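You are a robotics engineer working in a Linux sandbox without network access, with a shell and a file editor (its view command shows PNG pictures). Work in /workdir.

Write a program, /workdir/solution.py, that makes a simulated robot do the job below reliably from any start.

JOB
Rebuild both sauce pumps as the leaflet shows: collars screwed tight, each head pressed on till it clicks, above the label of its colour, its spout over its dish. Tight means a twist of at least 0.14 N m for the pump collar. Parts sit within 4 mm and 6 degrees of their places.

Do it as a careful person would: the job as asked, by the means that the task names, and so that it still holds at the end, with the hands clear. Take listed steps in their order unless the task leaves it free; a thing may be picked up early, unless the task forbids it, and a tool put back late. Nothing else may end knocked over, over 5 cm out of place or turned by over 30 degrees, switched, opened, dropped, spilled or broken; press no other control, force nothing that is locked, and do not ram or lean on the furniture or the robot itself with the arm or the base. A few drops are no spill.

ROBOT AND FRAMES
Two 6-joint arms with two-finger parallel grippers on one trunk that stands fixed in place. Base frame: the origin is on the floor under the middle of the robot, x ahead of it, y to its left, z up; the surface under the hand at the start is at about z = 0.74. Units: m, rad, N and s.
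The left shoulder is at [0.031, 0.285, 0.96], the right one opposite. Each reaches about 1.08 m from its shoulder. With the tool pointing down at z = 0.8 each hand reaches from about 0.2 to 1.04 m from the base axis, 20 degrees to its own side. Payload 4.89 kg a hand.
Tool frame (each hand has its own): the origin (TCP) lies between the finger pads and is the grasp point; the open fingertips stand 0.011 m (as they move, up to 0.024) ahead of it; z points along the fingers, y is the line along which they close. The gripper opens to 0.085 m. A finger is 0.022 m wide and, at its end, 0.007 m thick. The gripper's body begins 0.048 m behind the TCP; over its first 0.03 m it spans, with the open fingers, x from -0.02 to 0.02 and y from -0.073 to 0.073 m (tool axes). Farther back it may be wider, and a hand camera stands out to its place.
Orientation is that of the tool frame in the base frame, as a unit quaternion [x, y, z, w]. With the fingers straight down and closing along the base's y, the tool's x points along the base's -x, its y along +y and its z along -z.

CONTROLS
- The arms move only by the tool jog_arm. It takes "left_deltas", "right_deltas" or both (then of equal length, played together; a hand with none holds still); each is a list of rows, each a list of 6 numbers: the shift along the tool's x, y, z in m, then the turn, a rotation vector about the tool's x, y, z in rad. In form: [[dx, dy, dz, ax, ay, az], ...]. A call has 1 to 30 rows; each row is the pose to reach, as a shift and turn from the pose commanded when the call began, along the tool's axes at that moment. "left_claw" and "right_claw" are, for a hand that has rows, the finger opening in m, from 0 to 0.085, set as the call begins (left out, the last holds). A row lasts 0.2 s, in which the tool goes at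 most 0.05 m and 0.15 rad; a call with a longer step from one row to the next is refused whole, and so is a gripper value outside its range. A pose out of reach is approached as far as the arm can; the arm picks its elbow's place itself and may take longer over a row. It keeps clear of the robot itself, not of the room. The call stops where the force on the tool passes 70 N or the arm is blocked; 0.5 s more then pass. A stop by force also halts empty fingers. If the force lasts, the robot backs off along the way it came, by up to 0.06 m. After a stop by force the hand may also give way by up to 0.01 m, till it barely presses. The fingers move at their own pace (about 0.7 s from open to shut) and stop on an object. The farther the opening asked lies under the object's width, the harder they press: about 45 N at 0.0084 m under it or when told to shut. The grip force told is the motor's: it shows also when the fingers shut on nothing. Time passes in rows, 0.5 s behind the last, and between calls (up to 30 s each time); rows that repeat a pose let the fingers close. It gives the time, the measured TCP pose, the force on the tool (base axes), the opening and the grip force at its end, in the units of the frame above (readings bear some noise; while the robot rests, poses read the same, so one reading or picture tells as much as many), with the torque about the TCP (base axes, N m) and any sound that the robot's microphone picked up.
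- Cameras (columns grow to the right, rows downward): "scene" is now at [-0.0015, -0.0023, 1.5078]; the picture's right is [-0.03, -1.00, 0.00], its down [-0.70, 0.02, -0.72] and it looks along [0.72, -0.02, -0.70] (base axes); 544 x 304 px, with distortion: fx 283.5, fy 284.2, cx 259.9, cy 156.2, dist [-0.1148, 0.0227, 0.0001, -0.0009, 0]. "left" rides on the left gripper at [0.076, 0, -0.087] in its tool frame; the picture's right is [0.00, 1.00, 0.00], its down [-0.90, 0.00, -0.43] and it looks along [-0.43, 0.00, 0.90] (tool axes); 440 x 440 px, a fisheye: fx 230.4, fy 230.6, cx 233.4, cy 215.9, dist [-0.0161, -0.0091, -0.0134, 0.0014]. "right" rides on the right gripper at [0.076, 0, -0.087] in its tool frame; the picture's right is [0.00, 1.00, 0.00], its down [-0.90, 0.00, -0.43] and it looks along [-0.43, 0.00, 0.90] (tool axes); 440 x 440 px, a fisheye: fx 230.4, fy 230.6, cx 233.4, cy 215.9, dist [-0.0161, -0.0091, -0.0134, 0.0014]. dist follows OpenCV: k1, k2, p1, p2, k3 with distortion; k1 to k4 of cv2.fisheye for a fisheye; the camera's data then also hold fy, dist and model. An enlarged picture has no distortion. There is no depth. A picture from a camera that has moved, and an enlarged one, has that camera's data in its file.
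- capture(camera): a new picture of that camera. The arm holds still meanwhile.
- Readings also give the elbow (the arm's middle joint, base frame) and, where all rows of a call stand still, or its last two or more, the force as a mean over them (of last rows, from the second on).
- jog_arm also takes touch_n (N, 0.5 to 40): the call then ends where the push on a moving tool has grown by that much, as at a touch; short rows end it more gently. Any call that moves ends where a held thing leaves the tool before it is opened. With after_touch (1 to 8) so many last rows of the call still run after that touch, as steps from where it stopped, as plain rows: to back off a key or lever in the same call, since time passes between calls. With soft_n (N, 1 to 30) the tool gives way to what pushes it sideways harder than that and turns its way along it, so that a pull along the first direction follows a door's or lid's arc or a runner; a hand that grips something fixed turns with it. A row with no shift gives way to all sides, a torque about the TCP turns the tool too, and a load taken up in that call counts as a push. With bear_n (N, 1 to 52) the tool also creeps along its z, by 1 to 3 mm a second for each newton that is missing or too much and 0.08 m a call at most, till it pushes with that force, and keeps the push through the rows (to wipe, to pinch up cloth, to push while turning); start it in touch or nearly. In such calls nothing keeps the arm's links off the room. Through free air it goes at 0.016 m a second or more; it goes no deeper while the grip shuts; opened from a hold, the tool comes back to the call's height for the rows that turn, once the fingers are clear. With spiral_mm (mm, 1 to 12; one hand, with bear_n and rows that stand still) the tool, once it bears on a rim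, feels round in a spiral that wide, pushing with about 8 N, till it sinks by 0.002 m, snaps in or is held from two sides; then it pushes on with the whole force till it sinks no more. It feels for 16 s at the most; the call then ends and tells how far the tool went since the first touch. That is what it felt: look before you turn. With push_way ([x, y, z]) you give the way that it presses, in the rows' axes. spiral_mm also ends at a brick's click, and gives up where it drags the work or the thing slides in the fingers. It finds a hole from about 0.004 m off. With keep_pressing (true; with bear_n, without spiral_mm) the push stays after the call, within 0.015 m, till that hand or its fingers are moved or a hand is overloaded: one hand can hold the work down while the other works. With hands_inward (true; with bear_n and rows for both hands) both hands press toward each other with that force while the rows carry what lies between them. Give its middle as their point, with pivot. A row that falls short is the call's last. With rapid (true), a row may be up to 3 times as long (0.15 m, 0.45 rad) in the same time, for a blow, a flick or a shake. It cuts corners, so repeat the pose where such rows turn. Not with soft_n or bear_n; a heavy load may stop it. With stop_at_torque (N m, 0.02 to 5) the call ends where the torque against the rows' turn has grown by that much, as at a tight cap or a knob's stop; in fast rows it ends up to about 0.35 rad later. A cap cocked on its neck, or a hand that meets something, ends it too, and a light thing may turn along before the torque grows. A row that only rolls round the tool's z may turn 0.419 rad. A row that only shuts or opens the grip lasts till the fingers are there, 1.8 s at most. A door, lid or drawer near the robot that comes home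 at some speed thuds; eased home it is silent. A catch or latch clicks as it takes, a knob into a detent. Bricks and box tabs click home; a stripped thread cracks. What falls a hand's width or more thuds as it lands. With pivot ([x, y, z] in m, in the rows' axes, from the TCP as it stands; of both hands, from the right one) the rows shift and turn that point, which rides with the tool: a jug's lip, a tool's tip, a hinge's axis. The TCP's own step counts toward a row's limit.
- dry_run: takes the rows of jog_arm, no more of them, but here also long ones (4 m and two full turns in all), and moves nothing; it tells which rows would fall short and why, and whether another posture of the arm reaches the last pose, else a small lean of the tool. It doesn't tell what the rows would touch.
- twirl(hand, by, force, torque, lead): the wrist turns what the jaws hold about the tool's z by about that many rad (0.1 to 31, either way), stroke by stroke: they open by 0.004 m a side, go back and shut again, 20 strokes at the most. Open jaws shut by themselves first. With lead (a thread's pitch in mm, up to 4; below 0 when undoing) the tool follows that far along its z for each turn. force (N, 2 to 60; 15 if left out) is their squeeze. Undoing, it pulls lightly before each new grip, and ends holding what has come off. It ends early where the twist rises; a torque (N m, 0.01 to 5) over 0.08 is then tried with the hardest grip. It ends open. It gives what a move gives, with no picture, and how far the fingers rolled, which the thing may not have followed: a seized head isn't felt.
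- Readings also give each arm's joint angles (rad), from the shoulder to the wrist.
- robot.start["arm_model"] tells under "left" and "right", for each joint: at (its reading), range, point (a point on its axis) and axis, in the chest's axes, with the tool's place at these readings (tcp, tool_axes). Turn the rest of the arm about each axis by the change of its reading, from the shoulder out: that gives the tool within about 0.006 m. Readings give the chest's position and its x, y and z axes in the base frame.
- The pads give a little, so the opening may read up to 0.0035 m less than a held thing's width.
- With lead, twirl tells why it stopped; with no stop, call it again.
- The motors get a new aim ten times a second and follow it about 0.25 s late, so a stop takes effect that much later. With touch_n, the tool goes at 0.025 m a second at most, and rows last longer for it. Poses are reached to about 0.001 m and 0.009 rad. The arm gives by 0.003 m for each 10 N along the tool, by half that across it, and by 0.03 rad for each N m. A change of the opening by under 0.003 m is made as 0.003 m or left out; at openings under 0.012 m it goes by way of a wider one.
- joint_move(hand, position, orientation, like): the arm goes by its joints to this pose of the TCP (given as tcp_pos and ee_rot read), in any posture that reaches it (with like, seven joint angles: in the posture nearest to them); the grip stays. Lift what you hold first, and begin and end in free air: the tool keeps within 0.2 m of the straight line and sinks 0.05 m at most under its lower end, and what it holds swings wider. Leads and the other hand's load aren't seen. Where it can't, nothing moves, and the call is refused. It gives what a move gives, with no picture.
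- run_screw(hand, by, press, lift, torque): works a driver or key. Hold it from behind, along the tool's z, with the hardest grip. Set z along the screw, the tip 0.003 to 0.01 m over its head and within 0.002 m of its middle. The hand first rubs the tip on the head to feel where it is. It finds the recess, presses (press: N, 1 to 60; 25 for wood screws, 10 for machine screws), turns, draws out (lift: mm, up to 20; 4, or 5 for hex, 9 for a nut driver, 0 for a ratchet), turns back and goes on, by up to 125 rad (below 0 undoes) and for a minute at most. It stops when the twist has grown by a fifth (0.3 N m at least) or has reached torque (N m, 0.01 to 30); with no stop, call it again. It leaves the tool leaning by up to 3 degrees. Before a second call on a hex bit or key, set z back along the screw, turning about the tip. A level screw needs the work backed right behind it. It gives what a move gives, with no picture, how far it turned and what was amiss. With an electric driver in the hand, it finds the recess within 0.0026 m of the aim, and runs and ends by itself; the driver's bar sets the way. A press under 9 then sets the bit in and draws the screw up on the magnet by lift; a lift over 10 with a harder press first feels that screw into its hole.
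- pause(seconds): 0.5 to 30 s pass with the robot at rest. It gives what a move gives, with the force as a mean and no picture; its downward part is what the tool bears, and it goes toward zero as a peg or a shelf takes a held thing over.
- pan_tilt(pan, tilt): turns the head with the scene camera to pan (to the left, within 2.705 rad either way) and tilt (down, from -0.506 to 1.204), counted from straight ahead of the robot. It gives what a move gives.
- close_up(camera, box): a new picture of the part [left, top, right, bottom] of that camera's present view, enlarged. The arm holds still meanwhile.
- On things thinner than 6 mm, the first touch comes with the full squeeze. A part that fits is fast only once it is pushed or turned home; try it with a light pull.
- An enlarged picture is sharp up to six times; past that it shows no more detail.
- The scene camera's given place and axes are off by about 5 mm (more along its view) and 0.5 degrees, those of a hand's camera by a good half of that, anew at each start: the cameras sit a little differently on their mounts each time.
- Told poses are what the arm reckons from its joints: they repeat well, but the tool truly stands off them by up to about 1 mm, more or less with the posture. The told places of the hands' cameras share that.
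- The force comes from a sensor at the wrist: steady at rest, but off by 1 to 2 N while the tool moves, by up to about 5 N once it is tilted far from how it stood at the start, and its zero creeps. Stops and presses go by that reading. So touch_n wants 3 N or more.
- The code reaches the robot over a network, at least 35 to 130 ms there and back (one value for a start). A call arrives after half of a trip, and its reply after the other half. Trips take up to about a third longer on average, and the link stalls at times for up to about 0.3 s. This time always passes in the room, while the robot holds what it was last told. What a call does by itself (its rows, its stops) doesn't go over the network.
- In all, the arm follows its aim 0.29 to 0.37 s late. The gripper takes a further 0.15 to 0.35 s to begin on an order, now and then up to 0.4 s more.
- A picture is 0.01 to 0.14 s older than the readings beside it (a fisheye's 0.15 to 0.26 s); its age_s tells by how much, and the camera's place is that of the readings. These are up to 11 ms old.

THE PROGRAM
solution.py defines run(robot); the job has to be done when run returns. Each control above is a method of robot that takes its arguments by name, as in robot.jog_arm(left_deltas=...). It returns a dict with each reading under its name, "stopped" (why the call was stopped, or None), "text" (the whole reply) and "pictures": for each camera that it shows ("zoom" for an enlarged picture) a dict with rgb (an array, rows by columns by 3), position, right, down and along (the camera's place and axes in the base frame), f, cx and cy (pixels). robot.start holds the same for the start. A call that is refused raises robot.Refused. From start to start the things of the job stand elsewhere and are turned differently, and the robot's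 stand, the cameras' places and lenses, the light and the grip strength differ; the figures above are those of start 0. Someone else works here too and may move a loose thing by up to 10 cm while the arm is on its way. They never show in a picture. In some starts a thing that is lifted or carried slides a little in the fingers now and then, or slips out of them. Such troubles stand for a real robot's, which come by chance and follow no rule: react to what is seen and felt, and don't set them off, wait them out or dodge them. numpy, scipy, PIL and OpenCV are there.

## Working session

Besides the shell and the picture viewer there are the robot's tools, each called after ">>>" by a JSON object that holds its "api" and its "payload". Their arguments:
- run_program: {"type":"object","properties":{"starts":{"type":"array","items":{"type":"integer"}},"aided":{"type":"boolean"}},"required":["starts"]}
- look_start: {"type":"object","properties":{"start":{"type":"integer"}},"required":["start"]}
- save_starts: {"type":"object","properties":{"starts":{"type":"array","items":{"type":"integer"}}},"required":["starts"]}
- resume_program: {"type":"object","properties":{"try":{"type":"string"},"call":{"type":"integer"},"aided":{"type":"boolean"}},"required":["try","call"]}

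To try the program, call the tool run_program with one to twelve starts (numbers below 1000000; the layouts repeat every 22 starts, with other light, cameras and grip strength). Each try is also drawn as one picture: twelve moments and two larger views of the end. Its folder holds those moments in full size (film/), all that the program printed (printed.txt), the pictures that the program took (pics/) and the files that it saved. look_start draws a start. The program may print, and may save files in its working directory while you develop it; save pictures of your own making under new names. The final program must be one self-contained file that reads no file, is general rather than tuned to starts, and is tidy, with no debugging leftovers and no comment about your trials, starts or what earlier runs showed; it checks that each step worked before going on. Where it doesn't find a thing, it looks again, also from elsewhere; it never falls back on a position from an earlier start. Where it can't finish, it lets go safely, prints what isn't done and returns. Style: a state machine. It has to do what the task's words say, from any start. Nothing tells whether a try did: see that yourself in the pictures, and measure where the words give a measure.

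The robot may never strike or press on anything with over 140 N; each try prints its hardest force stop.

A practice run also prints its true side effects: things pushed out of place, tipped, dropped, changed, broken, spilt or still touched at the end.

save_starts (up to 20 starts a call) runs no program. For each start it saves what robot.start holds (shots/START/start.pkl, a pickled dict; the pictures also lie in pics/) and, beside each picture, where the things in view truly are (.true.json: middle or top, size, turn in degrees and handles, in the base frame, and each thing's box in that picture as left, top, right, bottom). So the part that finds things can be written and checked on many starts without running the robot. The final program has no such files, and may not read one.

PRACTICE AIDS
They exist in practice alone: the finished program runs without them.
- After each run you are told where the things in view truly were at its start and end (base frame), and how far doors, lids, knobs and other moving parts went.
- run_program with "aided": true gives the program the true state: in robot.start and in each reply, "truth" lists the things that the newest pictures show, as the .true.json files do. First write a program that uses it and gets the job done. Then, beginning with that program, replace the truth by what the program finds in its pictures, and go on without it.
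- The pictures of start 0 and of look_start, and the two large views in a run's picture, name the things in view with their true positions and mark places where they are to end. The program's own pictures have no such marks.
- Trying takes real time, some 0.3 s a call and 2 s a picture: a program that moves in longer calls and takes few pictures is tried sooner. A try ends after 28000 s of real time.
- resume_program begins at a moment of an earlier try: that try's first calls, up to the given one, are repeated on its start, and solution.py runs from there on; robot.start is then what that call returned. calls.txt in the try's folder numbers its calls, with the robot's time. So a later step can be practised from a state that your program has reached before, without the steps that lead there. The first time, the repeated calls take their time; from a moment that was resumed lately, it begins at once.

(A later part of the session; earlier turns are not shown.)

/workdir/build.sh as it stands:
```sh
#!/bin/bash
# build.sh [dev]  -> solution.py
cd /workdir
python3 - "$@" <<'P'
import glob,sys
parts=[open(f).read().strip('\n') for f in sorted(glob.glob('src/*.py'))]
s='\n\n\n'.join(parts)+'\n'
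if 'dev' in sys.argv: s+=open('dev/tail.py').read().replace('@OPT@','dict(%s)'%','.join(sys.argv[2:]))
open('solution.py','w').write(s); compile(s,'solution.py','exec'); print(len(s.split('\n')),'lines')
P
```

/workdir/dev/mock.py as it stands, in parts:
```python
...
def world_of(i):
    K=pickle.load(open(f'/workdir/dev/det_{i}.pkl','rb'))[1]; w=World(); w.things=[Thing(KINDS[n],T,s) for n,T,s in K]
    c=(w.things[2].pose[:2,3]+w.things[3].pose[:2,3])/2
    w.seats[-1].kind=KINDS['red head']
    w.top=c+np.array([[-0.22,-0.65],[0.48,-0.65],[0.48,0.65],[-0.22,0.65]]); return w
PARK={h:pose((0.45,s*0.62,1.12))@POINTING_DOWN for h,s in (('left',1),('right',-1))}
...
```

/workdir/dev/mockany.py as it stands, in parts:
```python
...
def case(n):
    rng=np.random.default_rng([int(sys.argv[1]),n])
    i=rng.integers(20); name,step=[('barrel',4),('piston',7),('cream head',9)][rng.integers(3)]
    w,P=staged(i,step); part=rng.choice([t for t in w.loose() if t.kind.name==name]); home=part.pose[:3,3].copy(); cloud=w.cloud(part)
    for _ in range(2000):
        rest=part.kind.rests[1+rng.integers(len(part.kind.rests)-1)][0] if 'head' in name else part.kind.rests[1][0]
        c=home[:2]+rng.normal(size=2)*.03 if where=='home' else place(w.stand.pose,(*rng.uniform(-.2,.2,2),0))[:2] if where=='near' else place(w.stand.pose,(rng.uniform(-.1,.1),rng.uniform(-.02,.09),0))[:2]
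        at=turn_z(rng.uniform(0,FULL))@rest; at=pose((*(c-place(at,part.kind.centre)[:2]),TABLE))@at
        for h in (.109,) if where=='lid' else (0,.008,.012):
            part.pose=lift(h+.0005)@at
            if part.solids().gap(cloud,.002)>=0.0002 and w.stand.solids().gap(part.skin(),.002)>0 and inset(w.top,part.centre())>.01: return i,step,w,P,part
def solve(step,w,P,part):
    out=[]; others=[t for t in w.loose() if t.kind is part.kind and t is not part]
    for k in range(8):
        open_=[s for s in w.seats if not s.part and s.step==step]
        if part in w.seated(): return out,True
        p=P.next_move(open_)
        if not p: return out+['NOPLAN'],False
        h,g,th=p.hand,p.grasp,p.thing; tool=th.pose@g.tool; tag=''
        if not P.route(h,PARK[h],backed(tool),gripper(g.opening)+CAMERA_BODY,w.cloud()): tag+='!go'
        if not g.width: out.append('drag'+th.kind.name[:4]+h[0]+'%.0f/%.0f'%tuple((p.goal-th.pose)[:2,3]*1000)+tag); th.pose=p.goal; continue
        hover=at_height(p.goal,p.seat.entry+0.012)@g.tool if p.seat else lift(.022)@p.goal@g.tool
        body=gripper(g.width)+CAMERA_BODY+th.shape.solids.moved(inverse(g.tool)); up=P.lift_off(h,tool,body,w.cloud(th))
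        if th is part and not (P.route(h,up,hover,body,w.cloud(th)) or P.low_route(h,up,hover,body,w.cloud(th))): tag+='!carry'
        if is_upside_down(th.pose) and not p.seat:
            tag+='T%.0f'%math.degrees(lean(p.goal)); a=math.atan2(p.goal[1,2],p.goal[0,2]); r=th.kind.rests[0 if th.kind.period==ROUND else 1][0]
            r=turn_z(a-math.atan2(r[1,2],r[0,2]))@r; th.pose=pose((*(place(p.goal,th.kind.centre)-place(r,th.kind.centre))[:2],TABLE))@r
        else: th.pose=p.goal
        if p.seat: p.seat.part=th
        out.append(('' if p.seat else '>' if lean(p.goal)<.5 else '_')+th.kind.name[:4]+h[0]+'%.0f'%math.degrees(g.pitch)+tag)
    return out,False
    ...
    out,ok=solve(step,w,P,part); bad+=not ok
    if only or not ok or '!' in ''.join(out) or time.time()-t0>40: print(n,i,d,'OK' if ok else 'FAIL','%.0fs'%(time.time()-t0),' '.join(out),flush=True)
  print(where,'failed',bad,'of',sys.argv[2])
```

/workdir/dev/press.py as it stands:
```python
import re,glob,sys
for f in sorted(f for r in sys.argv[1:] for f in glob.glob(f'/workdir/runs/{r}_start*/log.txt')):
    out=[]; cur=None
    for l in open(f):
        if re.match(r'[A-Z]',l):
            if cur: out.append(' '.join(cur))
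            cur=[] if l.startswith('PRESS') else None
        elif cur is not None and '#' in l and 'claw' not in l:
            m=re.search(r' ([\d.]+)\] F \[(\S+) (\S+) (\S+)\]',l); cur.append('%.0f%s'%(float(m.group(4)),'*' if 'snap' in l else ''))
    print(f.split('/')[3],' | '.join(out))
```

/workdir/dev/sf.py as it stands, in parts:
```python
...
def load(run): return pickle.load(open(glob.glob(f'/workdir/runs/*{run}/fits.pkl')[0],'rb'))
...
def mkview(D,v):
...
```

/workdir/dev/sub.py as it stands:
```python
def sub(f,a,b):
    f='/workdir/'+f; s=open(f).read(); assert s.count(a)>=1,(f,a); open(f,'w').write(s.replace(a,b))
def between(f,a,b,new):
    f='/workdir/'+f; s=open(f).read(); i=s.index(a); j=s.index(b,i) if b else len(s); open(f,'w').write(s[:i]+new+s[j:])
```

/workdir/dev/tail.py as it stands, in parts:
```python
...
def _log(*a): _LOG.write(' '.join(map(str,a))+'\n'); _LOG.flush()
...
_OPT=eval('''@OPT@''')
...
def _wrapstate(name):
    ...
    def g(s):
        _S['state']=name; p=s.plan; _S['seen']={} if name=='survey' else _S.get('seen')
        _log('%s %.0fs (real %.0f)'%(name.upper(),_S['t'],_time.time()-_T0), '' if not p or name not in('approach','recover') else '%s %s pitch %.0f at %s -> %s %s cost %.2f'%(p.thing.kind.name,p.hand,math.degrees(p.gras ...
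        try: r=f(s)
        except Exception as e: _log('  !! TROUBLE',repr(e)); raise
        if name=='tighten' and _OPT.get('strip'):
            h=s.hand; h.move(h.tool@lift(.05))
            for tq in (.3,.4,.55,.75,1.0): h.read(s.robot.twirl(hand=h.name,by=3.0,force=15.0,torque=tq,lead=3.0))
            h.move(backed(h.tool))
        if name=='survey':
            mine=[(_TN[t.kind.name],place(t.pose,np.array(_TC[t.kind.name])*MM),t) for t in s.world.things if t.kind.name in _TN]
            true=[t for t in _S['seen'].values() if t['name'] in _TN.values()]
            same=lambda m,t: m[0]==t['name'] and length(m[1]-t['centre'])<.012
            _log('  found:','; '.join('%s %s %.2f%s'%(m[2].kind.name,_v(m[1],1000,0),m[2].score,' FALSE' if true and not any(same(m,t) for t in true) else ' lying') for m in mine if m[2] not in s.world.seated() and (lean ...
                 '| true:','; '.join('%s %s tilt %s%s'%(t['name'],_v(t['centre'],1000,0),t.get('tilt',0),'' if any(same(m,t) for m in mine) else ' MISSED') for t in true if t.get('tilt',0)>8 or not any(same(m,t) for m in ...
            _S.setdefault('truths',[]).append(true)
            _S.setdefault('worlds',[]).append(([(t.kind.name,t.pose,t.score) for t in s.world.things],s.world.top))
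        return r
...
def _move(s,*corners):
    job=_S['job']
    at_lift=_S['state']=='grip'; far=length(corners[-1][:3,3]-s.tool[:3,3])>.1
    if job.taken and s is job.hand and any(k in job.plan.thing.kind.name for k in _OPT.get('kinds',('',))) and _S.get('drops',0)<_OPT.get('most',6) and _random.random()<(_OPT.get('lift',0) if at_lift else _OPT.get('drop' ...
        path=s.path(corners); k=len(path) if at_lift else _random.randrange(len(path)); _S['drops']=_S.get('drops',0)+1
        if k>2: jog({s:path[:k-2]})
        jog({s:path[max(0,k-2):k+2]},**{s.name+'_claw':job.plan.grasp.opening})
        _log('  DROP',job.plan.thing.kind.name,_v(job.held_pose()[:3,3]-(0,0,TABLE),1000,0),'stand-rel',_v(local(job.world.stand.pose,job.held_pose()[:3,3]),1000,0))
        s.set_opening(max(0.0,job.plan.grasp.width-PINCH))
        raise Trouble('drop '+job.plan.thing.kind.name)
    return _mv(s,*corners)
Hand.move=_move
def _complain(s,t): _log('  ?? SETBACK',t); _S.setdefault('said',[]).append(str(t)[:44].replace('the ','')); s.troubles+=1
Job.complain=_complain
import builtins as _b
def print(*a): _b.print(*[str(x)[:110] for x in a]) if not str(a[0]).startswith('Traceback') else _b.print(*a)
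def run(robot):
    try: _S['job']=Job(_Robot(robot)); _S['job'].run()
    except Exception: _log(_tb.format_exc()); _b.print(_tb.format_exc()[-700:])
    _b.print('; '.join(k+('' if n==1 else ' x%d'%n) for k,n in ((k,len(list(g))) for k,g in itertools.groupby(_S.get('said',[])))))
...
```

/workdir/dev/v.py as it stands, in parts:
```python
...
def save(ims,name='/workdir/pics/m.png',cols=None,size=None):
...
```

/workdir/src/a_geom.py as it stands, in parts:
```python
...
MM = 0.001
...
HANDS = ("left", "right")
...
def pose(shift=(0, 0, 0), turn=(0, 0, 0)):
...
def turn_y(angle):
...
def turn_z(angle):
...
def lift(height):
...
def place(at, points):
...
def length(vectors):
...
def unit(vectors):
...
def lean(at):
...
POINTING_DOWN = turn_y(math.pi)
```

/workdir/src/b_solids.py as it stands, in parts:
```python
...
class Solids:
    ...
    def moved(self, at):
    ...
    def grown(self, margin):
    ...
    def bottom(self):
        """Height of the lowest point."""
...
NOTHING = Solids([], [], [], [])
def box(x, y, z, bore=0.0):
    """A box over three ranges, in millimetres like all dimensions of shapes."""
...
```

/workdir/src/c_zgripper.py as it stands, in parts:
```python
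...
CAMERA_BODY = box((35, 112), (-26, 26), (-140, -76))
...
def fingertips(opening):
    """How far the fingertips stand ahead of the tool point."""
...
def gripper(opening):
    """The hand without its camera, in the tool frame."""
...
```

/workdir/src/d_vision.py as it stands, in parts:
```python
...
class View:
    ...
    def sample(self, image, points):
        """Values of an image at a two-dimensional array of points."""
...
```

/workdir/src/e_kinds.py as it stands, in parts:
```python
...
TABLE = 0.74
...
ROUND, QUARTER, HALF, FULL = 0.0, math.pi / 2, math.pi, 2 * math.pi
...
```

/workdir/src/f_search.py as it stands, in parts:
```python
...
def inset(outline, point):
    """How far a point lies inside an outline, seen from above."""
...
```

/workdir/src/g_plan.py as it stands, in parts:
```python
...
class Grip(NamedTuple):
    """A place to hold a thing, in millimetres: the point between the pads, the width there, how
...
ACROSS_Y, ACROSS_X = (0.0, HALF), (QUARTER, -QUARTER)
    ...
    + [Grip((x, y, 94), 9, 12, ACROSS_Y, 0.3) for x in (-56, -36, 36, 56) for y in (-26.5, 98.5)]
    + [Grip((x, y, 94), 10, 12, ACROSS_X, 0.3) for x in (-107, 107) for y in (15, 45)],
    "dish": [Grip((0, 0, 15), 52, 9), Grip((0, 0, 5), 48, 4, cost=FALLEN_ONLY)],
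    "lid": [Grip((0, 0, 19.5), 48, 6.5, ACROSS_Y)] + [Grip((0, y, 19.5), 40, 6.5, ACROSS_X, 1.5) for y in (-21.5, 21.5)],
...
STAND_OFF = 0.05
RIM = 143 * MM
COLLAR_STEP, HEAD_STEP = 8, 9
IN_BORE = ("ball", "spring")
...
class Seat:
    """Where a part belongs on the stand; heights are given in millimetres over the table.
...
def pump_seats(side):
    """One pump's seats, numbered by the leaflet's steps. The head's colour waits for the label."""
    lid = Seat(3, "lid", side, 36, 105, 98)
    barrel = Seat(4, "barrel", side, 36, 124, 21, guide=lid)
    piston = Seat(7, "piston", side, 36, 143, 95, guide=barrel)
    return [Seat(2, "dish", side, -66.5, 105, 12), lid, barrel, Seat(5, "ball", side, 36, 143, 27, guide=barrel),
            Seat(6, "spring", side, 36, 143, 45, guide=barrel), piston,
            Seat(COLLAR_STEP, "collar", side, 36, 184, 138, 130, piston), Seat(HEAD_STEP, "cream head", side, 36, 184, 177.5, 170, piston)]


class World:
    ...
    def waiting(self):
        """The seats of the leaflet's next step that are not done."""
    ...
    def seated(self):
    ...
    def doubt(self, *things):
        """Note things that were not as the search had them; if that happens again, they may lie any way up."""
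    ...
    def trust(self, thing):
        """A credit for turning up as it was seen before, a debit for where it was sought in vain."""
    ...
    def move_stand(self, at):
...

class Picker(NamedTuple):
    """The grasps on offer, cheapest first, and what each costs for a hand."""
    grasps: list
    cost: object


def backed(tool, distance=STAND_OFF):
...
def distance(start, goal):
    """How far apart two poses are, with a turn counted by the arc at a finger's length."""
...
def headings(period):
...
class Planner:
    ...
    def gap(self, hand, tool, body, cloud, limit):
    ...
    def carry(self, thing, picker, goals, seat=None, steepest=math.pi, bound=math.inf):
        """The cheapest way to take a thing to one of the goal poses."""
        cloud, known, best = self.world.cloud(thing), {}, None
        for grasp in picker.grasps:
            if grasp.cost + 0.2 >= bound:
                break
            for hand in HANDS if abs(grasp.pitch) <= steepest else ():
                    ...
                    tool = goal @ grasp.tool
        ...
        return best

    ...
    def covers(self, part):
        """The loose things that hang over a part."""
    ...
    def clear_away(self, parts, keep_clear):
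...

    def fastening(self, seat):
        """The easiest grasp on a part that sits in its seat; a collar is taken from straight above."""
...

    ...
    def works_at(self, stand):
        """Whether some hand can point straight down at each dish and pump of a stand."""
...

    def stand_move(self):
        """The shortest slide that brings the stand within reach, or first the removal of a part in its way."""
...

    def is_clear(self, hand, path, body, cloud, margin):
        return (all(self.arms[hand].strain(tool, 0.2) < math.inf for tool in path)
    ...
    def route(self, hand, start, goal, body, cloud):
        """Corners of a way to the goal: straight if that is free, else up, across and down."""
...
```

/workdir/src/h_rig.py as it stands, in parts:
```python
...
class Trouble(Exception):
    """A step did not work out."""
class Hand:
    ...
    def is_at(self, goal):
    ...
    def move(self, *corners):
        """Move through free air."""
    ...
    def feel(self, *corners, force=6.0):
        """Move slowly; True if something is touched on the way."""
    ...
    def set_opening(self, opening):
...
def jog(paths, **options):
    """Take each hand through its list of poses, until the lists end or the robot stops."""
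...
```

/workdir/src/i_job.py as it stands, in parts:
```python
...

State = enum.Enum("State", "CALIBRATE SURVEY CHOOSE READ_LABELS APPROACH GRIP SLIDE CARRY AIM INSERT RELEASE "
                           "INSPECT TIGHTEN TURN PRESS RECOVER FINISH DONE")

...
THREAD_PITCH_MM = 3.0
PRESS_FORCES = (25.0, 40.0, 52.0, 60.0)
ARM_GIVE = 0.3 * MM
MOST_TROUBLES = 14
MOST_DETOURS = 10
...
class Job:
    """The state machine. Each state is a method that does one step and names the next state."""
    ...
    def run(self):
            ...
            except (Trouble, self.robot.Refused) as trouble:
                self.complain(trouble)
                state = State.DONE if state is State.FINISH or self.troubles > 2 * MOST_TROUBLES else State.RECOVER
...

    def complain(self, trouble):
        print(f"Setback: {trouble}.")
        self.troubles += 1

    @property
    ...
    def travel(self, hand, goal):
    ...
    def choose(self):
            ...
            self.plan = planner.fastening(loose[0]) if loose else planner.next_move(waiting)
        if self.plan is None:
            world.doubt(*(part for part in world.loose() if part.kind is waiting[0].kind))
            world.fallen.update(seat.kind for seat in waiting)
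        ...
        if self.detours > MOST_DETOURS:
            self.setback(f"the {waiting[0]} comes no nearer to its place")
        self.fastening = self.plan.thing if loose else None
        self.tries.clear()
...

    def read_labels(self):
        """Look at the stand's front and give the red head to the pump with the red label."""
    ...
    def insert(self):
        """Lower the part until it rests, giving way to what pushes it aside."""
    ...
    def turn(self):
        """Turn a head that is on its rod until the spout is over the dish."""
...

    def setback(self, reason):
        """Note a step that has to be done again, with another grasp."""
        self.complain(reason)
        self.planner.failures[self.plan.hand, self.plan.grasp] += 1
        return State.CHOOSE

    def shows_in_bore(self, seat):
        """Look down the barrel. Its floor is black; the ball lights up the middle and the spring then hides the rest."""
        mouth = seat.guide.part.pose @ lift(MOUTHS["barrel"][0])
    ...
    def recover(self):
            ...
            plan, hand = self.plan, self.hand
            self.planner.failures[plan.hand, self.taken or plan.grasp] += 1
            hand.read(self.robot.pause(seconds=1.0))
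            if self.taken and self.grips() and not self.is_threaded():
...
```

```bash
cd /workdir && cat > /tmp/e3.py <<'E'
import sys; sys.path.insert(0,'/workdir/dev')
from sub import *
J='src/i_job.py'; G='src/g_plan.py'
sub(J,'''PRESS_FORCES = (25.0, 40.0, 52.0, 60.0)
ARM_GIVE = 0.3 * MM''','''PRESS_FORCES = (20.0, 32.0, 42.0, 50.0, 56.0)
ARM_GIVE = 0.5 * MM''')
sub(G,'''class Picker(NamedTuple):''','''class Stroke(NamedTuple):
    """Push a thing along the table with the shut fingers, from one tool pose to another."""
    hand: str
    start: np.ndarray
    end: np.ndarray


class Picker(NamedTuple):''')
sub(G,'''    def fastening(self, seat):''','''    def stroke(self, solids, centre, height, cloud, shift):
        """The steepest way for shut fingers to push something by a shift, with their tips at a height."""
        body, way = gripper(0.0) + CAMERA_BODY, unit(shift)
        skin = solids.skin()
        behind = centre - np.outer(np.arange(0, 0.2, 0.002), way)
        behind[:, 2] = height + 5 * MM
        touch = np.flatnonzero(solids.distance(behind) < 6 * MM)
        tips = behind[touch.max(initial=0)] * (1, 1, 0) - 0.016 * way
        for tilt, bearing, roll in itertools.product((0.0, 0.3, 0.55, 0.8), headings(ROUND)[::2], headings(ROUND)[::2]):
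            start = pose(tips) @ bearing @ turn_y(tilt) @ roll @ POINTING_DOWN @ lift(-fingertips(0.0))
            start = lift(height - body.moved(start).bottom()) @ start
            path = [backed(start), backed(start, STAND_OFF / 2)] + [pose(shift * share) @ start for share in np.linspace(0, 1, 6)]
            for hand in HANDS:
                if self.is_clear(hand, path + [backed(path[-1])], body, cloud, 2 * MM) and self.is_clear(hand, path[:3], body, skin, 3 * MM):
                    return Stroke(hand, start, path[-1])
        return None

    def shove(self, part):
        """A push that brings a part which cannot be gripped further into the open."""
        solids, centre, cloud = part.solids(), part.centre(), self.world.cloud(part)
        floor = solids.bottom()
        cloud = cloud[cloud[:, 2] > floor + 3 * MM]
        tall = cKDTree(cloud[cloud[:, 2] > TABLE + 0.06, :2])
        room = min(solids.gap(cloud, 4 * MM), 4 * MM) - 3 * MM

        def cost(point):
            return (10 * max(0.0, 0.1 - tall.query(point[:2])[0]) + 4 * max(0.0, point[0] - 0.8)
                    + 15 * max(0.0, 0.09 - inset(self.world.top, point)))

        shifts = [turn[:3, 0] * span for turn in headings(ROUND) for span in (0.04, 0.08, 0.13)]
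        shifts = [shift for shift in shifts if floor < TABLE + 0.02 and cost(centre + shift) < cost(centre) + 0.1
                  and all(solids.moved(pose(shift * share)).gap(cloud, 4 * MM) > room for share in np.linspace(0.15, 1, 7))]
        for shift in sorted(shifts, key=lambda shift: cost(centre + shift) + 2 * length(shift))[:16]:
            stroke = self.stroke(solids, centre, floor + 3 * MM, cloud, shift)
            if stroke:
                return stroke
        return None

    def fastening(self, seat):''')
sub('dev/mockany.py',"""        if not p: return out+['NOPLAN'],False
""","""        if not p:
            t0=time.time(); s=P.shove(part)
            if not s: return out+['NOPLAN(%.0fs)'%(time.time()-t0)],False
            d=(s.end-s.start)[:3,3]; part.pose=pose(d-unit(d)*.008)@part.pose
            out.append('PUSH%s%.0f/%.0f t%.0f(%.0fs)'%(s.hand[0],d[0]*1000,d[1]*1000,180-math.degrees(lean(s.start)),time.time()-t0)+('' if P.route(s.hand,PARK[s.hand],backed(s.start),gripper(0.)+CAMERA_BODY,w.cloud()) else '!go')); continue
""")
sub('dev/mockany.py',"if only or not ok or '!' in ''.join(out)","if only or not ok or 'PUSH' in ''.join(out) or '!' in ''.join(out)")
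E
python3 /tmp/e3.py && ./build.sh dev && cd dev && export OMP_NUM_THREADS=1 && (timeout 560 python3 mockany.py 1 30 near > /tmp/m1.txt 2>&1 & timeout 560 python3 mockany.py 2 30 near > /tmp/m2.txt 2>&1; wait); cat /tmp/m1.txt /tmp/m2.txt | cut -c1-220
```

```text
2185 lines
2 12 piston [ 857. -186.  750.] hd-173 lean94 rel [  65. -118.] hd-177 OK 5s pistr0 PUSHr-77/-21 t46(3s) >pistr60 pistl-10
3 8 barrel [962.  50. 758.] hd-59 lean88 rel [-18. 165.] hd23 FAIL 40s barrr-10 PUSHl20/-35 t46(19s) NOPLAN(18s)
4 12 piston [952. -53. 750.] hd-59 lean94 rel [169.   8.] hd-63 FAIL 34s pistl0 PUSHr39/10 t46(7s) PUSHr-10/39 t17(19s) PUSHl20/-35 t46(2s) PUSHr0/40 t32(0s) _pistl138 >pistl-60 pistl-10
12 17 cream head [710. 198. 764.] hd-143 lean180 rel [-185. -114.] hd150 OK 8s red r-10 _crear126T80 creal-30!go
15 5 cream head [987. -74. 758.] hd-74 lean74 rel [ 88. 190.] hd22 FAIL 14s red r-10 NOPLAN(13s)
19 2 piston [1011.   95.  750.] hd-165 lean94 rel [  94. -195.] hd110 OK 5s pistl-20 PUSHl-57/57 t32(1s) _pistl-74 >pistl-60 pistl0
near failed 3 of 30
6 4 cream head [953. 156. 764.] hd158 lean180 rel [-40. 167.] hd-61 FAIL 46s red r-10 NOPLAN(38s)
13 16 cream head [757. 112. 758.] hd-78 lean74 rel [  74. -196.] hd111 OK 11s red r0 >crear-50!carry crear0
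18 7 barrel [993. -54. 758.] hd119 lean88 rel [ 43. 185.] hd-152 FAIL 16s barrr0 PUSHr-10/39 t32(2s) NOPLAN(9s)
near failed 2 of 30
```

```bash
cd /workdir && cat dev/sv.py; cd dev && OMP_NUM_THREADS=1 python3 sv.py 019_start34 3 1.005 0.036
```

```text
"""sv.py RUN survey-number x y [RUN n x y ...]: the survey views round a point"""
from sf import *
a=sys.argv[1:]; ims=[]
while a:
    D=load(a[0]); p=np.array([float(a[2]),float(a[3]),0.755]); V=[mkview(D,v) for v in D['surveys'][int(a[1])]]; a=a[4:]
    V=sorted([v for v in V if v.covers(p[None],30)[0]],key=lambda v:length(v.eye-p))[:2]
    for v in V:
        im=np.clip(np.exp(v.image)-12,0,255).astype(np.uint8); ims.append(cv2.resize(cv2.getRectSubPix(im,(200,200),tuple(map(float,v.project(p)))),(400,400),interpolation=cv2.INTER_CUBIC))
save(ims,cols=min(4,len(ims)),size=330)
```

View /workdir/pics/m.png

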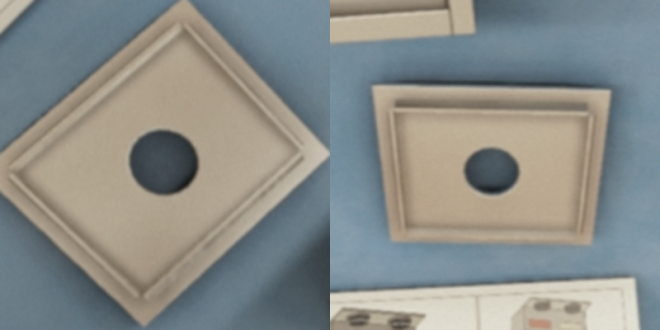

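```bash
cd /workdir/dev && cat > /tmp/lip.py <<'E'
import sys; sys.path.insert(0,'/workdir/dev')
from sf import *
D=load('019_start34'); p=np.array([1.005,0.036,0.755]); V=[mkview(D,v) for s in (2,3,4,5) for v in D['surveys'][s]]
V=sorted([v for v in V if v.covers(p[None],60)[0]],key=lambda v:length((v.eye-p)[:2]))
ims=[]
for z in (0.7585,0.766):
    g=np.arange(-0.075,0.075,0.00025); P=np.stack(np.broadcast_arrays(g[None,:],g[:,None],0.0),-1); P=place(pose((1.005,0.036,z))@turn_z(math.radians(179)),P)
    im=np.mean([v.sample(v.image,P) for v in V[:8]],axis=0); gray=im.mean(2)
    for name,prof in (('x',gray[200:400].mean(0)),('y',gray[:,220:380].mean(1))):
        d=np.abs(np.gradient(prof)); pk=[i for i in range(2,len(d)-2) if d[i]>d[i-1] and d[i]>=d[i+1] and d[i]>0.003 and abs(g[i])>.03]
        print(z,name,[(round(g[i]*1000,1),round(float(np.gradient(prof)[i])*100,1)) for i in pk])
    ims.append(np.clip(np.exp(im)-12,0,255).astype(np.uint8))
print([np.round(v.eye-p,2) for v in V[:8]])
save(ims,cols=2,size=450)
E
OMP_NUM_THREADS=1 python3 /tmp/lip.py | sed 's/np.float64//g'
```

```text
0.7585 x [((-55.0), -1.1), ((-53.2), 3.9), ((-48.0), -0.8), ((-46.2), 1.5), ((-42.0), -1.4), ((-39.2), 0.9), ((37.3), -1.9), ((40.0), 1.6), ((42.0), -0.4), ((44.3), 1.2), ((46.8), 0.7), ((51.5), -6.8), ((54.0), 2.4), ((62.8), 0.3), ((64.5), 0.4)]
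0.7585 y [((-74.2), -0.3), ((-66.2), -0.8), ((-63.5), 5.1), ((-57.5), -1.9), ((-55.7), 1.2), ((-53.5), -0.9), ((-49.7), 1.2), ((49.5), -0.7), ((52.8), -1.4), ((54.8), 1.5), ((58.3), 0.8), ((61.5), 0.6), ((65.3), -3.6), ((70.3), 0.8)]
0.766 x [((-52.5), -1.3), ((-50.7), 3.9), ((-45.5), -0.6), ((-44.0), 1.9), ((-39.7), -1.8), ((-36.7), 0.7), ((35.8), -0.5), ((38.5), -0.3), ((42.3), -1.5), ((45.0), 1.3), ((49.0), 0.8), ((52.5), -4.1), ((54.5), -3.5), ((58.0), 2.2), ((64.8), 0.3), ((67.3), 0.3)]
0.766 y [((-74.2), -0.3), ((-73.8), -0.3), ((-71.8), -0.3), ((-64.5), -0.8), ((-62.0), 5.5), ((-58.2), -0.6), ((-56.0), -1.4), ((-54.2), 2.0), ((-52.0), -2.6), ((-49.0), 1.6), ((50.3), -1.2), ((54.0), 1.6), ((56.3), -1.0), ((59.8), 1.0), ((61.5), 0.7), ((64.5), -3.7), ((69.3), 0.8)]
[array([-0.07, -0.01,  0.38]), array([-0.07, -0.01,  0.39]), array([-0.07, -0.01,  0.38]), array([-0.07, -0.01,  0.39]), array([-0.22,  0.  ,  0.37]), array([-0.22,  0.01,  0.36]), array([-0.22, -0.15,  0.36]), array([-0.26,  0.06,  0.36])]
```

View /workdir/pics/m.png

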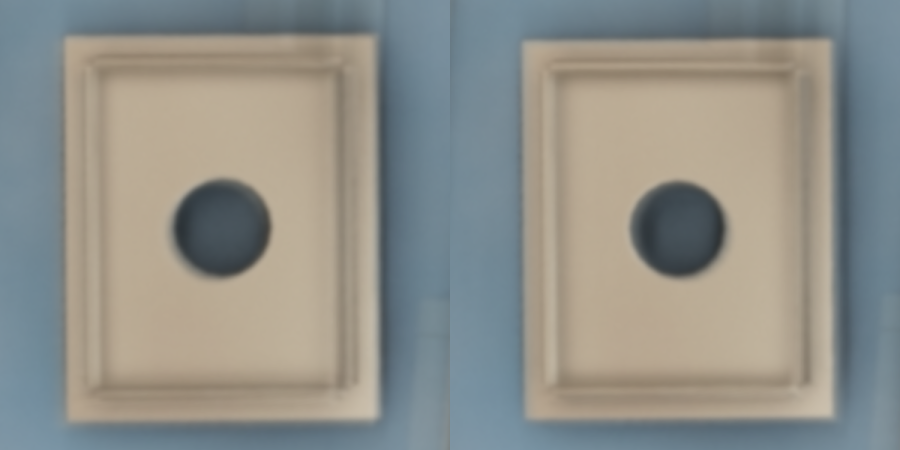

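```bash
cd /workdir && cp -r src bak/src6_with_shove && cat > /tmp/e4.py <<'E'
import sys; sys.path.insert(0,'/workdir/dev')
from sub import *
J='src/i_job.py'; G='src/g_plan.py'
sub(G,'''    + [Grip((x, y, 94), 10, 12, ACROSS_X, 0.3) for x in (-107, 107) for y in (15, 45)],''','''    + [Grip((x, y, 94), 10, 12, ACROSS_X, 0.3) for x in (-107, 107) for y in (15, 45)]
    + [Grip((x, 36, 119), 48, 6.5, ACROSS_Y) for x in (-56, 56)],''')
sub(G,'''        cloud, known, best = self.world.cloud(thing), {}, None
''','''        riders = self.world.seated() if thing is self.world.stand else []
        cloud, known, best = self.world.cloud(thing, *riders), {}, None
''')
between(G,'    def stand_move(self):','    def is_clear(self','''    def stand_move(self, away_from=None):
        """The shortest slide that brings the stand within reach, and away from a part that lies too close to it.

        Parts in its way are moved first. Once the lids cover its walls, it is pulled by the tabs of one.
        """
        world, stand, loose = self.world, self.world.stand, self.world.loose()
        block = box((-112, 112), (-103, 103), (0, 105)).moved(stand.pose)
        fixed = world.cloud(stand, *loose, *world.seated())
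        shifts = [np.array([x, y, 0.0]) for x in np.arange(-0.24, 0.06, 0.01) for y in np.arange(-0.2, 0.201, 0.01)]
        if away_from:
            skin = away_from.skin()
            room = block.gap(skin, 0.2) + 0.06
            shifts = [shift for shift in shifts if block.gap(skin - shift, room) >= room]
        shifts = [shift for shift in shifts
                  if inset(world.top, stand.pose[:3, 3] + shift) > 0.105 and self.works_at(pose(shift) @ stand.pose)]
        options = []
        for shift in sorted(shifts, key=length)[:160:2]:
            swept = sum((block.moved(pose(shift * share)) for share in (0.2, 0.4, 0.6, 0.8, 1)), NOTHING)
            if swept.gap(fixed, 0.01) >= block.gap(fixed, 0.01):
                blockers = [part for part in loose if swept.gap(part.skin(), 0.012) < block.gap(part.skin(), 0.012)]
                options.append((length(shift) + 0.03 * len(blockers), shift, swept, blockers))
        picker, covered = self.picker(stand), world.waiting()[0].step > LID_STEP
        for _, shift, swept, blockers in sorted(options, key=lambda option: option[0])[:12]:
            def pull_cost(hand, grasp):
                lever = np.cross(place(stand.pose, grasp.pivot[:3, 3] - (0, 0.02, 0)) - stand.pose[:3, 3], unit(shift))[2]
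                return picker.cost(hand, grasp) + 15 * abs(lever) if (grasp.width > 0.04) == covered else math.inf
            plan = (self.clear_away(blockers, [swept.grown(0.02).skin(0.015)]) if blockers
                    else self.carry(stand, Picker(picker.grasps, pull_cost), [pose(shift) @ stand.pose], steepest=0.9))
            if plan:
                return plan
        return None

''')
sub(G,'COLLAR_STEP, HEAD_STEP = 8, 9','LID_STEP, COLLAR_STEP, HEAD_STEP = 3, 8, 9')
sub(G,'Seat(3, "lid"','Seat(LID_STEP, "lid"')
sub('dev/mockany.py',"""        if not p:
            t0=time.time(); s=P.shove""","""        p=p or (w.stand.solids().gap(part.skin(),.2)<.2 and P.stand_move(part))
        if p and p.thing is w.stand:
            out.append('STAND%s%.0f/%.0f p%.0f'%(p.hand[0],*(p.goal-w.stand.pose)[:2,3]*1000,math.degrees(p.grasp.pitch))+('' if P.route(p.hand,PARK[p.hand],backed(w.stand.pose@p.grasp.tool),gripper(p.grasp.opening)+CAMERA_BODY,w.cloud()) else '!go')); w.move_stand(p.goal); continue
        if not p:
            t0=time.time(); s=P.shove""")
sub('dev/mockany.py',"'PUSH' in ''.join(out)","'PUSH' in ''.join(out) or 'STAND' in ''.join(out)")
sub('dev/mockany.py',"for k in range(8):","for k in range(10):")
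E
python3 /tmp/e4.py && ./build.sh dev && cd dev && export OMP_NUM_THREADS=1 && (timeout 560 python3 mockany.py 1 30 near > /tmp/m1.txt 2>&1 & timeout 560 python3 mockany.py 2 30 near > /tmp/m2.txt 2>&1; wait); cat /tmp/m1.txt /tmp/m2.txt | cut -c1-220
```

```text
2195 lines
2 12 piston [ 857. -186.  750.] hd-173 lean94 rel [  65. -118.] hd-177 OK 5s pistr0 >colll0 STANDr-10/60 p0 >pistr50 pistr-10
3 8 barrel [962.  50. 758.] hd-59 lean88 rel [-18. 165.] hd23 OK 16s barrr-10 >red l0 STANDl-60/-10 p0 _barrr74 barrl-30
4 12 piston [952. -53. 750.] hd-59 lean94 rel [169.   8.] hd-63 OK 9s pistl0 >red r10 STANDr-50/-90 p0 _pistl-126 >pistl-40 pistr0
12 17 cream head [710. 198. 764.] hd-143 lean180 rel [-185. -114.] hd150 OK 8s red r-10 _crear126T80 creal-30!go
15 5 cream head [987. -74. 758.] hd-74 lean74 rel [ 88. 190.] hd22 FAIL 18s red r-10 STANDl-60/10 p-30 STANDl-60/10 p-30 STANDl-10/130 p-30 NOPLAN(8s)
19 2 piston [1011.   95.  750.] hd-165 lean94 rel [  94. -195.] hd110 OK 7s pistl-20 >colll-20 STANDl-60/10 p0 >pistl60 pistl0
near failed 1 of 30
6 4 cream head [953. 156. 764.] hd158 lean180 rel [-40. 167.] hd-61 OK 21s red r-10 STANDl-60/-10 p-30 _creal126T80 >crear60 creal0
13 16 cream head [757. 112. 758.] hd-78 lean74 rel [  74. -196.] hd111 OK 12s red r0 >crear-50!carry crear0
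18 7 barrel [993. -54. 758.] hd119 lean88 rel [ 43. 185.] hd-152 OK 5s barrr0 STANDl-60/-10 p0 >barrl-40 barrl0
near failed 0 of 30
```

```bash
cd /workdir && cat > /tmp/e5.py <<'E'
import sys; sys.path.insert(0,'/workdir/dev')
from sub import *
G='src/g_plan.py'
sub(G,'''        tips = behind[touch.max(initial=0)] * (1, 1, 0) - 0.016 * way
        for tilt, bearing, roll in itertools.product((0.0, 0.3, 0.55, 0.8), headings(ROUND)[::2], headings(ROUND)[::2]):
            start = pose(tips) @''','''        tips = behind[touch.max(initial=0)] * (1, 1, 0)
        for tilt, bearing, roll in itertools.product((0.0, 0.3, 0.55, 0.8), headings(ROUND)[::2], headings(ROUND)[::2]):
            start = pose(tips - (0.016 + 0.03 * tilt) * way) @''')
sub('dev/mockany.py',"if where=='home' else place(w","if where=='home' else np.array([rng.uniform(.88,1.1),rng.uniform(-.5,.5)]) if where=='far' else place(w")
sub('dev/mockany.py',"""w.stand.solids().gap(part.skin(),.2)<.2 and""","""w.stand.solids().gap(part.skin(),.2)<.12 and""")
E
python3 /tmp/e5.py && cd dev && export OMP_NUM_THREADS=1 && (timeout 570 python3 mockany.py 3 50 home > /tmp/m1.txt 2>&1 & timeout 570 python3 mockany.py 4 30 far > /tmp/m2.txt 2>&1; wait); cat /tmp/m1.txt /tmp/m2.txt | cut -c1-220
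```

```text
6 8 piston [ 831. -279.  758.] hd119 lean94 rel [290. -11.] hd-159 FAIL 5s pistl-10 NOPLAN(3s)
13 18 piston [1058. -363.  750.] hd109 lean94 rel [-237.  440.] hd-78 OK 3s pistl-10 PUSHr-130/0 t32(0s) >pistr60 pistl0
35 18 piston [1109. -334.  750.] hd-101 lean94 rel [-291.  417.] hd72 FAIL 2s pistl-10 NOPLAN(2s)
42 16 cream head [783. 356. 772.] hd125 lean180 rel [  88. -441.] hd61 OK 12s red r0 _creal126T80 >creal-50!go crear0
home failed 2 of 50
9 0 piston [1090. -421.  750.] hd74 lean94 rel [-362. -338.] hd-11 OK 4s pistl0 PUSHr-126/34 t46(0s) _pistr90 >pistr60 pistr0
10 17 cream head [999. -82. 758.] hd-176 lean74 rel [ 77. 191.] hd-82 OK 15s red r-10 STANDl-60/10 p-30 >crear-50 creal0
12 4 barrel [1071.  157.  758.] hd-65 lean88 rel [-21. 284.] hd15 FAIL 8s barrr-10 NOPLAN(6s)
18 14 piston [1059.  401.  750.] hd72 lean94 rel [403. 443.] hd52 OK 7s pistr0 >creal0 PUSHl-130/0 t32(0s) _pistl-90 >pistl-50 pistr0
21 15 piston [1006.  114.  750.] hd32 lean94 rel [202. 114.] hd42 OK 18s pistr-30 >collr-20 STANDl-60/10 p0 >red r0 STANDl-50/70 p0 _pistl109 >pistr-50 pistl0
26 1 piston [1084. -296.  750.] hd128 lean94 rel [177. 268.] hd-146 OK 3s pistr0 PUSHr-65/-113 t46(1s) >pistr-60 pistr0
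far failed 1 of 30
```

```bash
cd /workdir && cat > /tmp/e6.py <<'E'
import sys; sys.path.insert(0,'/workdir/dev')
from sub import *
J='src/i_job.py'; G='src/g_plan.py'
between(G,'    def stroke(self','    def fastening(self','''    def stroke(self, part, shift, cloud):
        """The steepest way for shut fingers to push a part along by a shift."""
        body, solids, skin, way = gripper(0.0) + CAMERA_BODY, part.solids(), part.skin(), unit(shift)
        height = solids.bottom() + 3 * MM
        behind = (*part.centre()[:2], height + 5 * MM) - np.outer(np.arange(0, 0.1, 0.002), way)
        contact = behind[np.flatnonzero(solids.distance(behind) < 6 * MM).max(initial=0)]
        for tilt, bearing, roll in itertools.product((0.0, 0.3, 0.55, 0.8, 1.0), headings(FULL / 12), headings(FULL / 12)):
            start = pose(contact - (0.016 + 0.03 * tilt) * way) @ bearing @ turn_y(tilt) @ roll @ POINTING_DOWN
            start = backed(start, fingertips(0.0))
            start = lift(height - body.moved(start).bottom()) @ start
            descent = [backed(start, back) for back in (STAND_OFF, STAND_OFF / 2, 0.0)]
            sweep = [pose(shift * share) @ start for share in np.linspace(0.2, 1, 5)]
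            for hand in HANDS:
                if (self.is_clear(hand, descent + sweep + [backed(sweep[-1])], body, cloud, 2 * MM)
                        and self.is_clear(hand, descent, body, skin, 3 * MM)):
                    return Stroke(hand, start, sweep[-1])
        return None

    def shove(self, part):
        """A push that brings a part which cannot be gripped further into the open."""
        solids, centre, cloud = part.solids(), part.centre(), self.world.cloud(part)
        cloud = cloud[cloud[:, 2] > solids.bottom() + 3 * MM]
        tall = cKDTree(cloud[cloud[:, 2] > TABLE + 0.06, :2])
        room = solids.gap(cloud, 4 * MM) - 3 * MM

        def cost(point):
            return (10 * max(0.0, 0.1 - tall.query(point[:2])[0]) + 4 * max(0.0, point[0] - 0.8)
                    + 15 * max(0.0, 0.09 - inset(self.world.top, point)))

        shifts = [turn[:3, 0] * span for turn in headings(ROUND) for span in (0.05, 0.09, 0.13)]
        for shift in sorted(shifts, key=lambda shift: cost(centre + shift) + 2 * length(shift)):
            if (solids.bottom() < TABLE + 0.02 and cost(centre + shift) < cost(centre) + 0.1
                    and all(solids.gap(cloud - shift * share, 4 * MM) > room for share in np.linspace(0.15, 1, 7))):
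                stroke = self.stroke(part, shift, cloud)
                if stroke:
                    return stroke
        return None

''')
sub(J,'''"CALIBRATE SURVEY CHOOSE READ_LABELS APPROACH GRIP SLIDE CARRY AIM INSERT RELEASE "
                           "INSPECT TIGHTEN''','''"CALIBRATE SURVEY CHOOSE READ_LABELS MAKE_ROOM APPROACH GRIP SLIDE CARRY AIM INSERT "
                           "RELEASE INSPECT TIGHTEN''')
between(J,'''        if self.plan is None:
            world.doubt(*(part''','''    def read_labels(self):''','''        self.detours = 0 if self.plan and self.plan.seat else self.detours + 1
        if self.detours > MOST_DETOURS:
            self.complain(f"the {waiting[0]} comes no nearer to its place")
            self.blame()
        self.fastening = self.plan.thing if self.plan and loose else None
        self.tries.clear()
        return State.APPROACH if self.plan else State.MAKE_ROOM

    def make_room(self):
        """No grasp will do. If a second search agrees on a part's place, pull the stand away from it or push it clear."""
        world, waiting = self.world, self.world.waiting()
        parts = [part for part in world.loose() if any(part.kind is seat.kind for seat in waiting)]
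        for part in (part for part in parts if world.trust(part) < 0):
            if world.stand.solids().gap(part.skin(), 0.12) < 0.12:
                self.plan = self.planner.stand_move(part)
            if self.plan:
                return State.APPROACH
            stroke = self.planner.shove(part)
            if stroke:
                hand = self.hands[stroke.hand]
                hand.set_opening(0.0)
                self.travel(hand, backed(stroke.start))
                hand.feel(stroke.start, stroke.end)
                hand.move(backed(hand.tool))
                return State.SURVEY
        world.doubt(*parts)
        world.fallen.update(seat.kind for seat in waiting)
        raise Trouble(f"there is no way to fit the {waiting[0]}")

''')
sub(J,'''    def setback(self, reason):
        """Note a step that has to be done again, with another grasp."""
        self.complain(reason)
        self.planner.failures[self.plan.hand, self.plan.grasp] += 1
        return State.CHOOSE

''','')
sub(J,'''            self.complain(f"the {waiting[0]} comes no nearer to its place")
            self.blame()
''','''            self.setback(f"the {waiting[0]} comes no nearer to its place")
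''')
sub(J,'''    def complain(self, trouble):
        print(f"Setback: {trouble}.")
        self.troubles += 1
''','''    def setback(self, reason):
        """Note a step that has to be done again, with another grasp."""
        print(f"Setback: {reason}.")
        self.troubles += 1
        if self.plan:
            self.planner.failures[self.plan.hand, self.taken or self.plan.grasp] += 1
        return State.CHOOSE
''')
sub(J,'self.complain(trouble)','self.setback(trouble)')
sub(J,'''            self.planner.failures[plan.hand, self.taken or plan.grasp] += 1
''','')
sub('dev/tail.py','''def _complain(s,t): _log('  ?? SETBACK',t); _S.setdefault('said',[]).append(str(t)[:44].replace('the ','')); s.troubles+=1
Job.complain=_complain
import builtins as _b
def print(*a): _b.print(*[str(x)[:110] for x in a]) if not str(a[0]).startswith('Traceback') else _b.print(*a)''','''import builtins as _b
def print(*a):
    t=str(a[0])
    if t.startswith('Setback'): _log('  ?? SETBACK',t[9:]); _S.setdefault('said',[]).append('SLIP '+(_S['job'].plan.thing.kind.name if _S['job'].plan else '') if 'held thing' in t else t[9:53].replace('the ',''))
    else: _b.print(t[:110])''')
E
python3 /tmp/e6.py && ./build.sh dev && cd dev && export OMP_NUM_THREADS=1 && (timeout 570 python3 mockany.py 3 50 home 6 13 35 > /tmp/m1.txt 2>&1 & timeout 570 python3 mockany.py 4 30 far 9 12 18 26 > /tmp/m2.txt 2>&1; timeout 570 python3 mockany.py 1 30 near 15 >> /tmp/m2.txt 2>&1; wait); cat /tmp/m1.txt /tmp/m2.txt | cut -c1-220
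```

```text
2210 lines
6 8 piston [ 831. -279.  758.] hd119 lean94 rel [290. -11.] hd-159 OK 4s pistl-10 PUSHr-25/43 t57(1s) >pistr-50 pistl-10
13 18 piston [1058. -363.  750.] hd109 lean94 rel [-237.  440.] hd-78 OK 2s pistl-10 PUSHr-130/0 t32(0s) >pistr60 pistl0
35 18 piston [1109. -334.  750.] hd-101 lean94 rel [-291.  417.] hd72 OK 15s pistl-10 PUSHr13/-48 t46(2s) PUSHr0/-50 t46(3s) PUSHr-25/43 t57(2s) PUSHr-78/45 t57(1s) _pistr90 >pistl-60 pistl0
home failed 0 of 50
9 0 piston [1090. -421.  750.] hd74 lean94 rel [-362. -338.] hd-11 OK 4s pistl0 PUSHr-126/34 t46(0s) _pistr90 >pistr60 pistr0
12 4 barrel [1071.  157.  758.] hd-65 lean88 rel [-21. 284.] hd15 FAIL 10s barrr-10 NOPLAN(7s)
18 14 piston [1059.  401.  750.] hd72 lean94 rel [403. 443.] hd52 OK 7s pistr0 >creal0 PUSHl-130/0 t32(0s) _pistl-90 >pistl-50 pistr0
26 1 piston [1084. -296.  750.] hd128 lean94 rel [177. 268.] hd-146 OK 3s pistr0 PUSHr-45/-78 t46(2s) >pistr-60 pistr0
far failed 1 of 30
15 5 cream head [987. -74. 758.] hd-74 lean74 rel [ 88. 190.] hd22 OK 16s red r-10 STANDl-60/10 p-30 STANDl-60/10 p-30 PUSHr0/-90 t57(7s) >crear60 creal0
near failed 0 of 30
```

```bash
cd /workdir && cat > /tmp/e7.py <<'E'
import sys; sys.path.insert(0,'/workdir/dev')
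from sub import *
sub('dev/tail.py',"else _random.randrange(len(path));","else _random.randrange(int(len(path)*_OPT.get('late',0)),len(path));")
sub('dev/tail.py',"""        if name=='tighten' and""","""        if name=='make_room': _S.setdefault('said',[]).append('ROOM:'+r.name)
        if name=='tighten' and""")
sub('dev/tail.py',"""        _log('  DROP',""","""        _log('  DROP',""")
sub('dev/tail.py',"""        jog({s:path[max(0,k-2):k+2]},**{s.name+'_claw':job.plan.grasp.opening})""","""        jog({s:path[max(0,k-2):k+2]},**{s.name+'_claw':job.plan.grasp.opening})
        if not s.is_at(path[min(k+1,len(path)-1)]): raise Trouble('drop and stop')""")
E
python3 /tmp/e7.py && ./build.sh dev "drop=0.55" "late=0.55" "most=5" "kinds=('barrel','piston','head')"
```

```text
2212 lines
```

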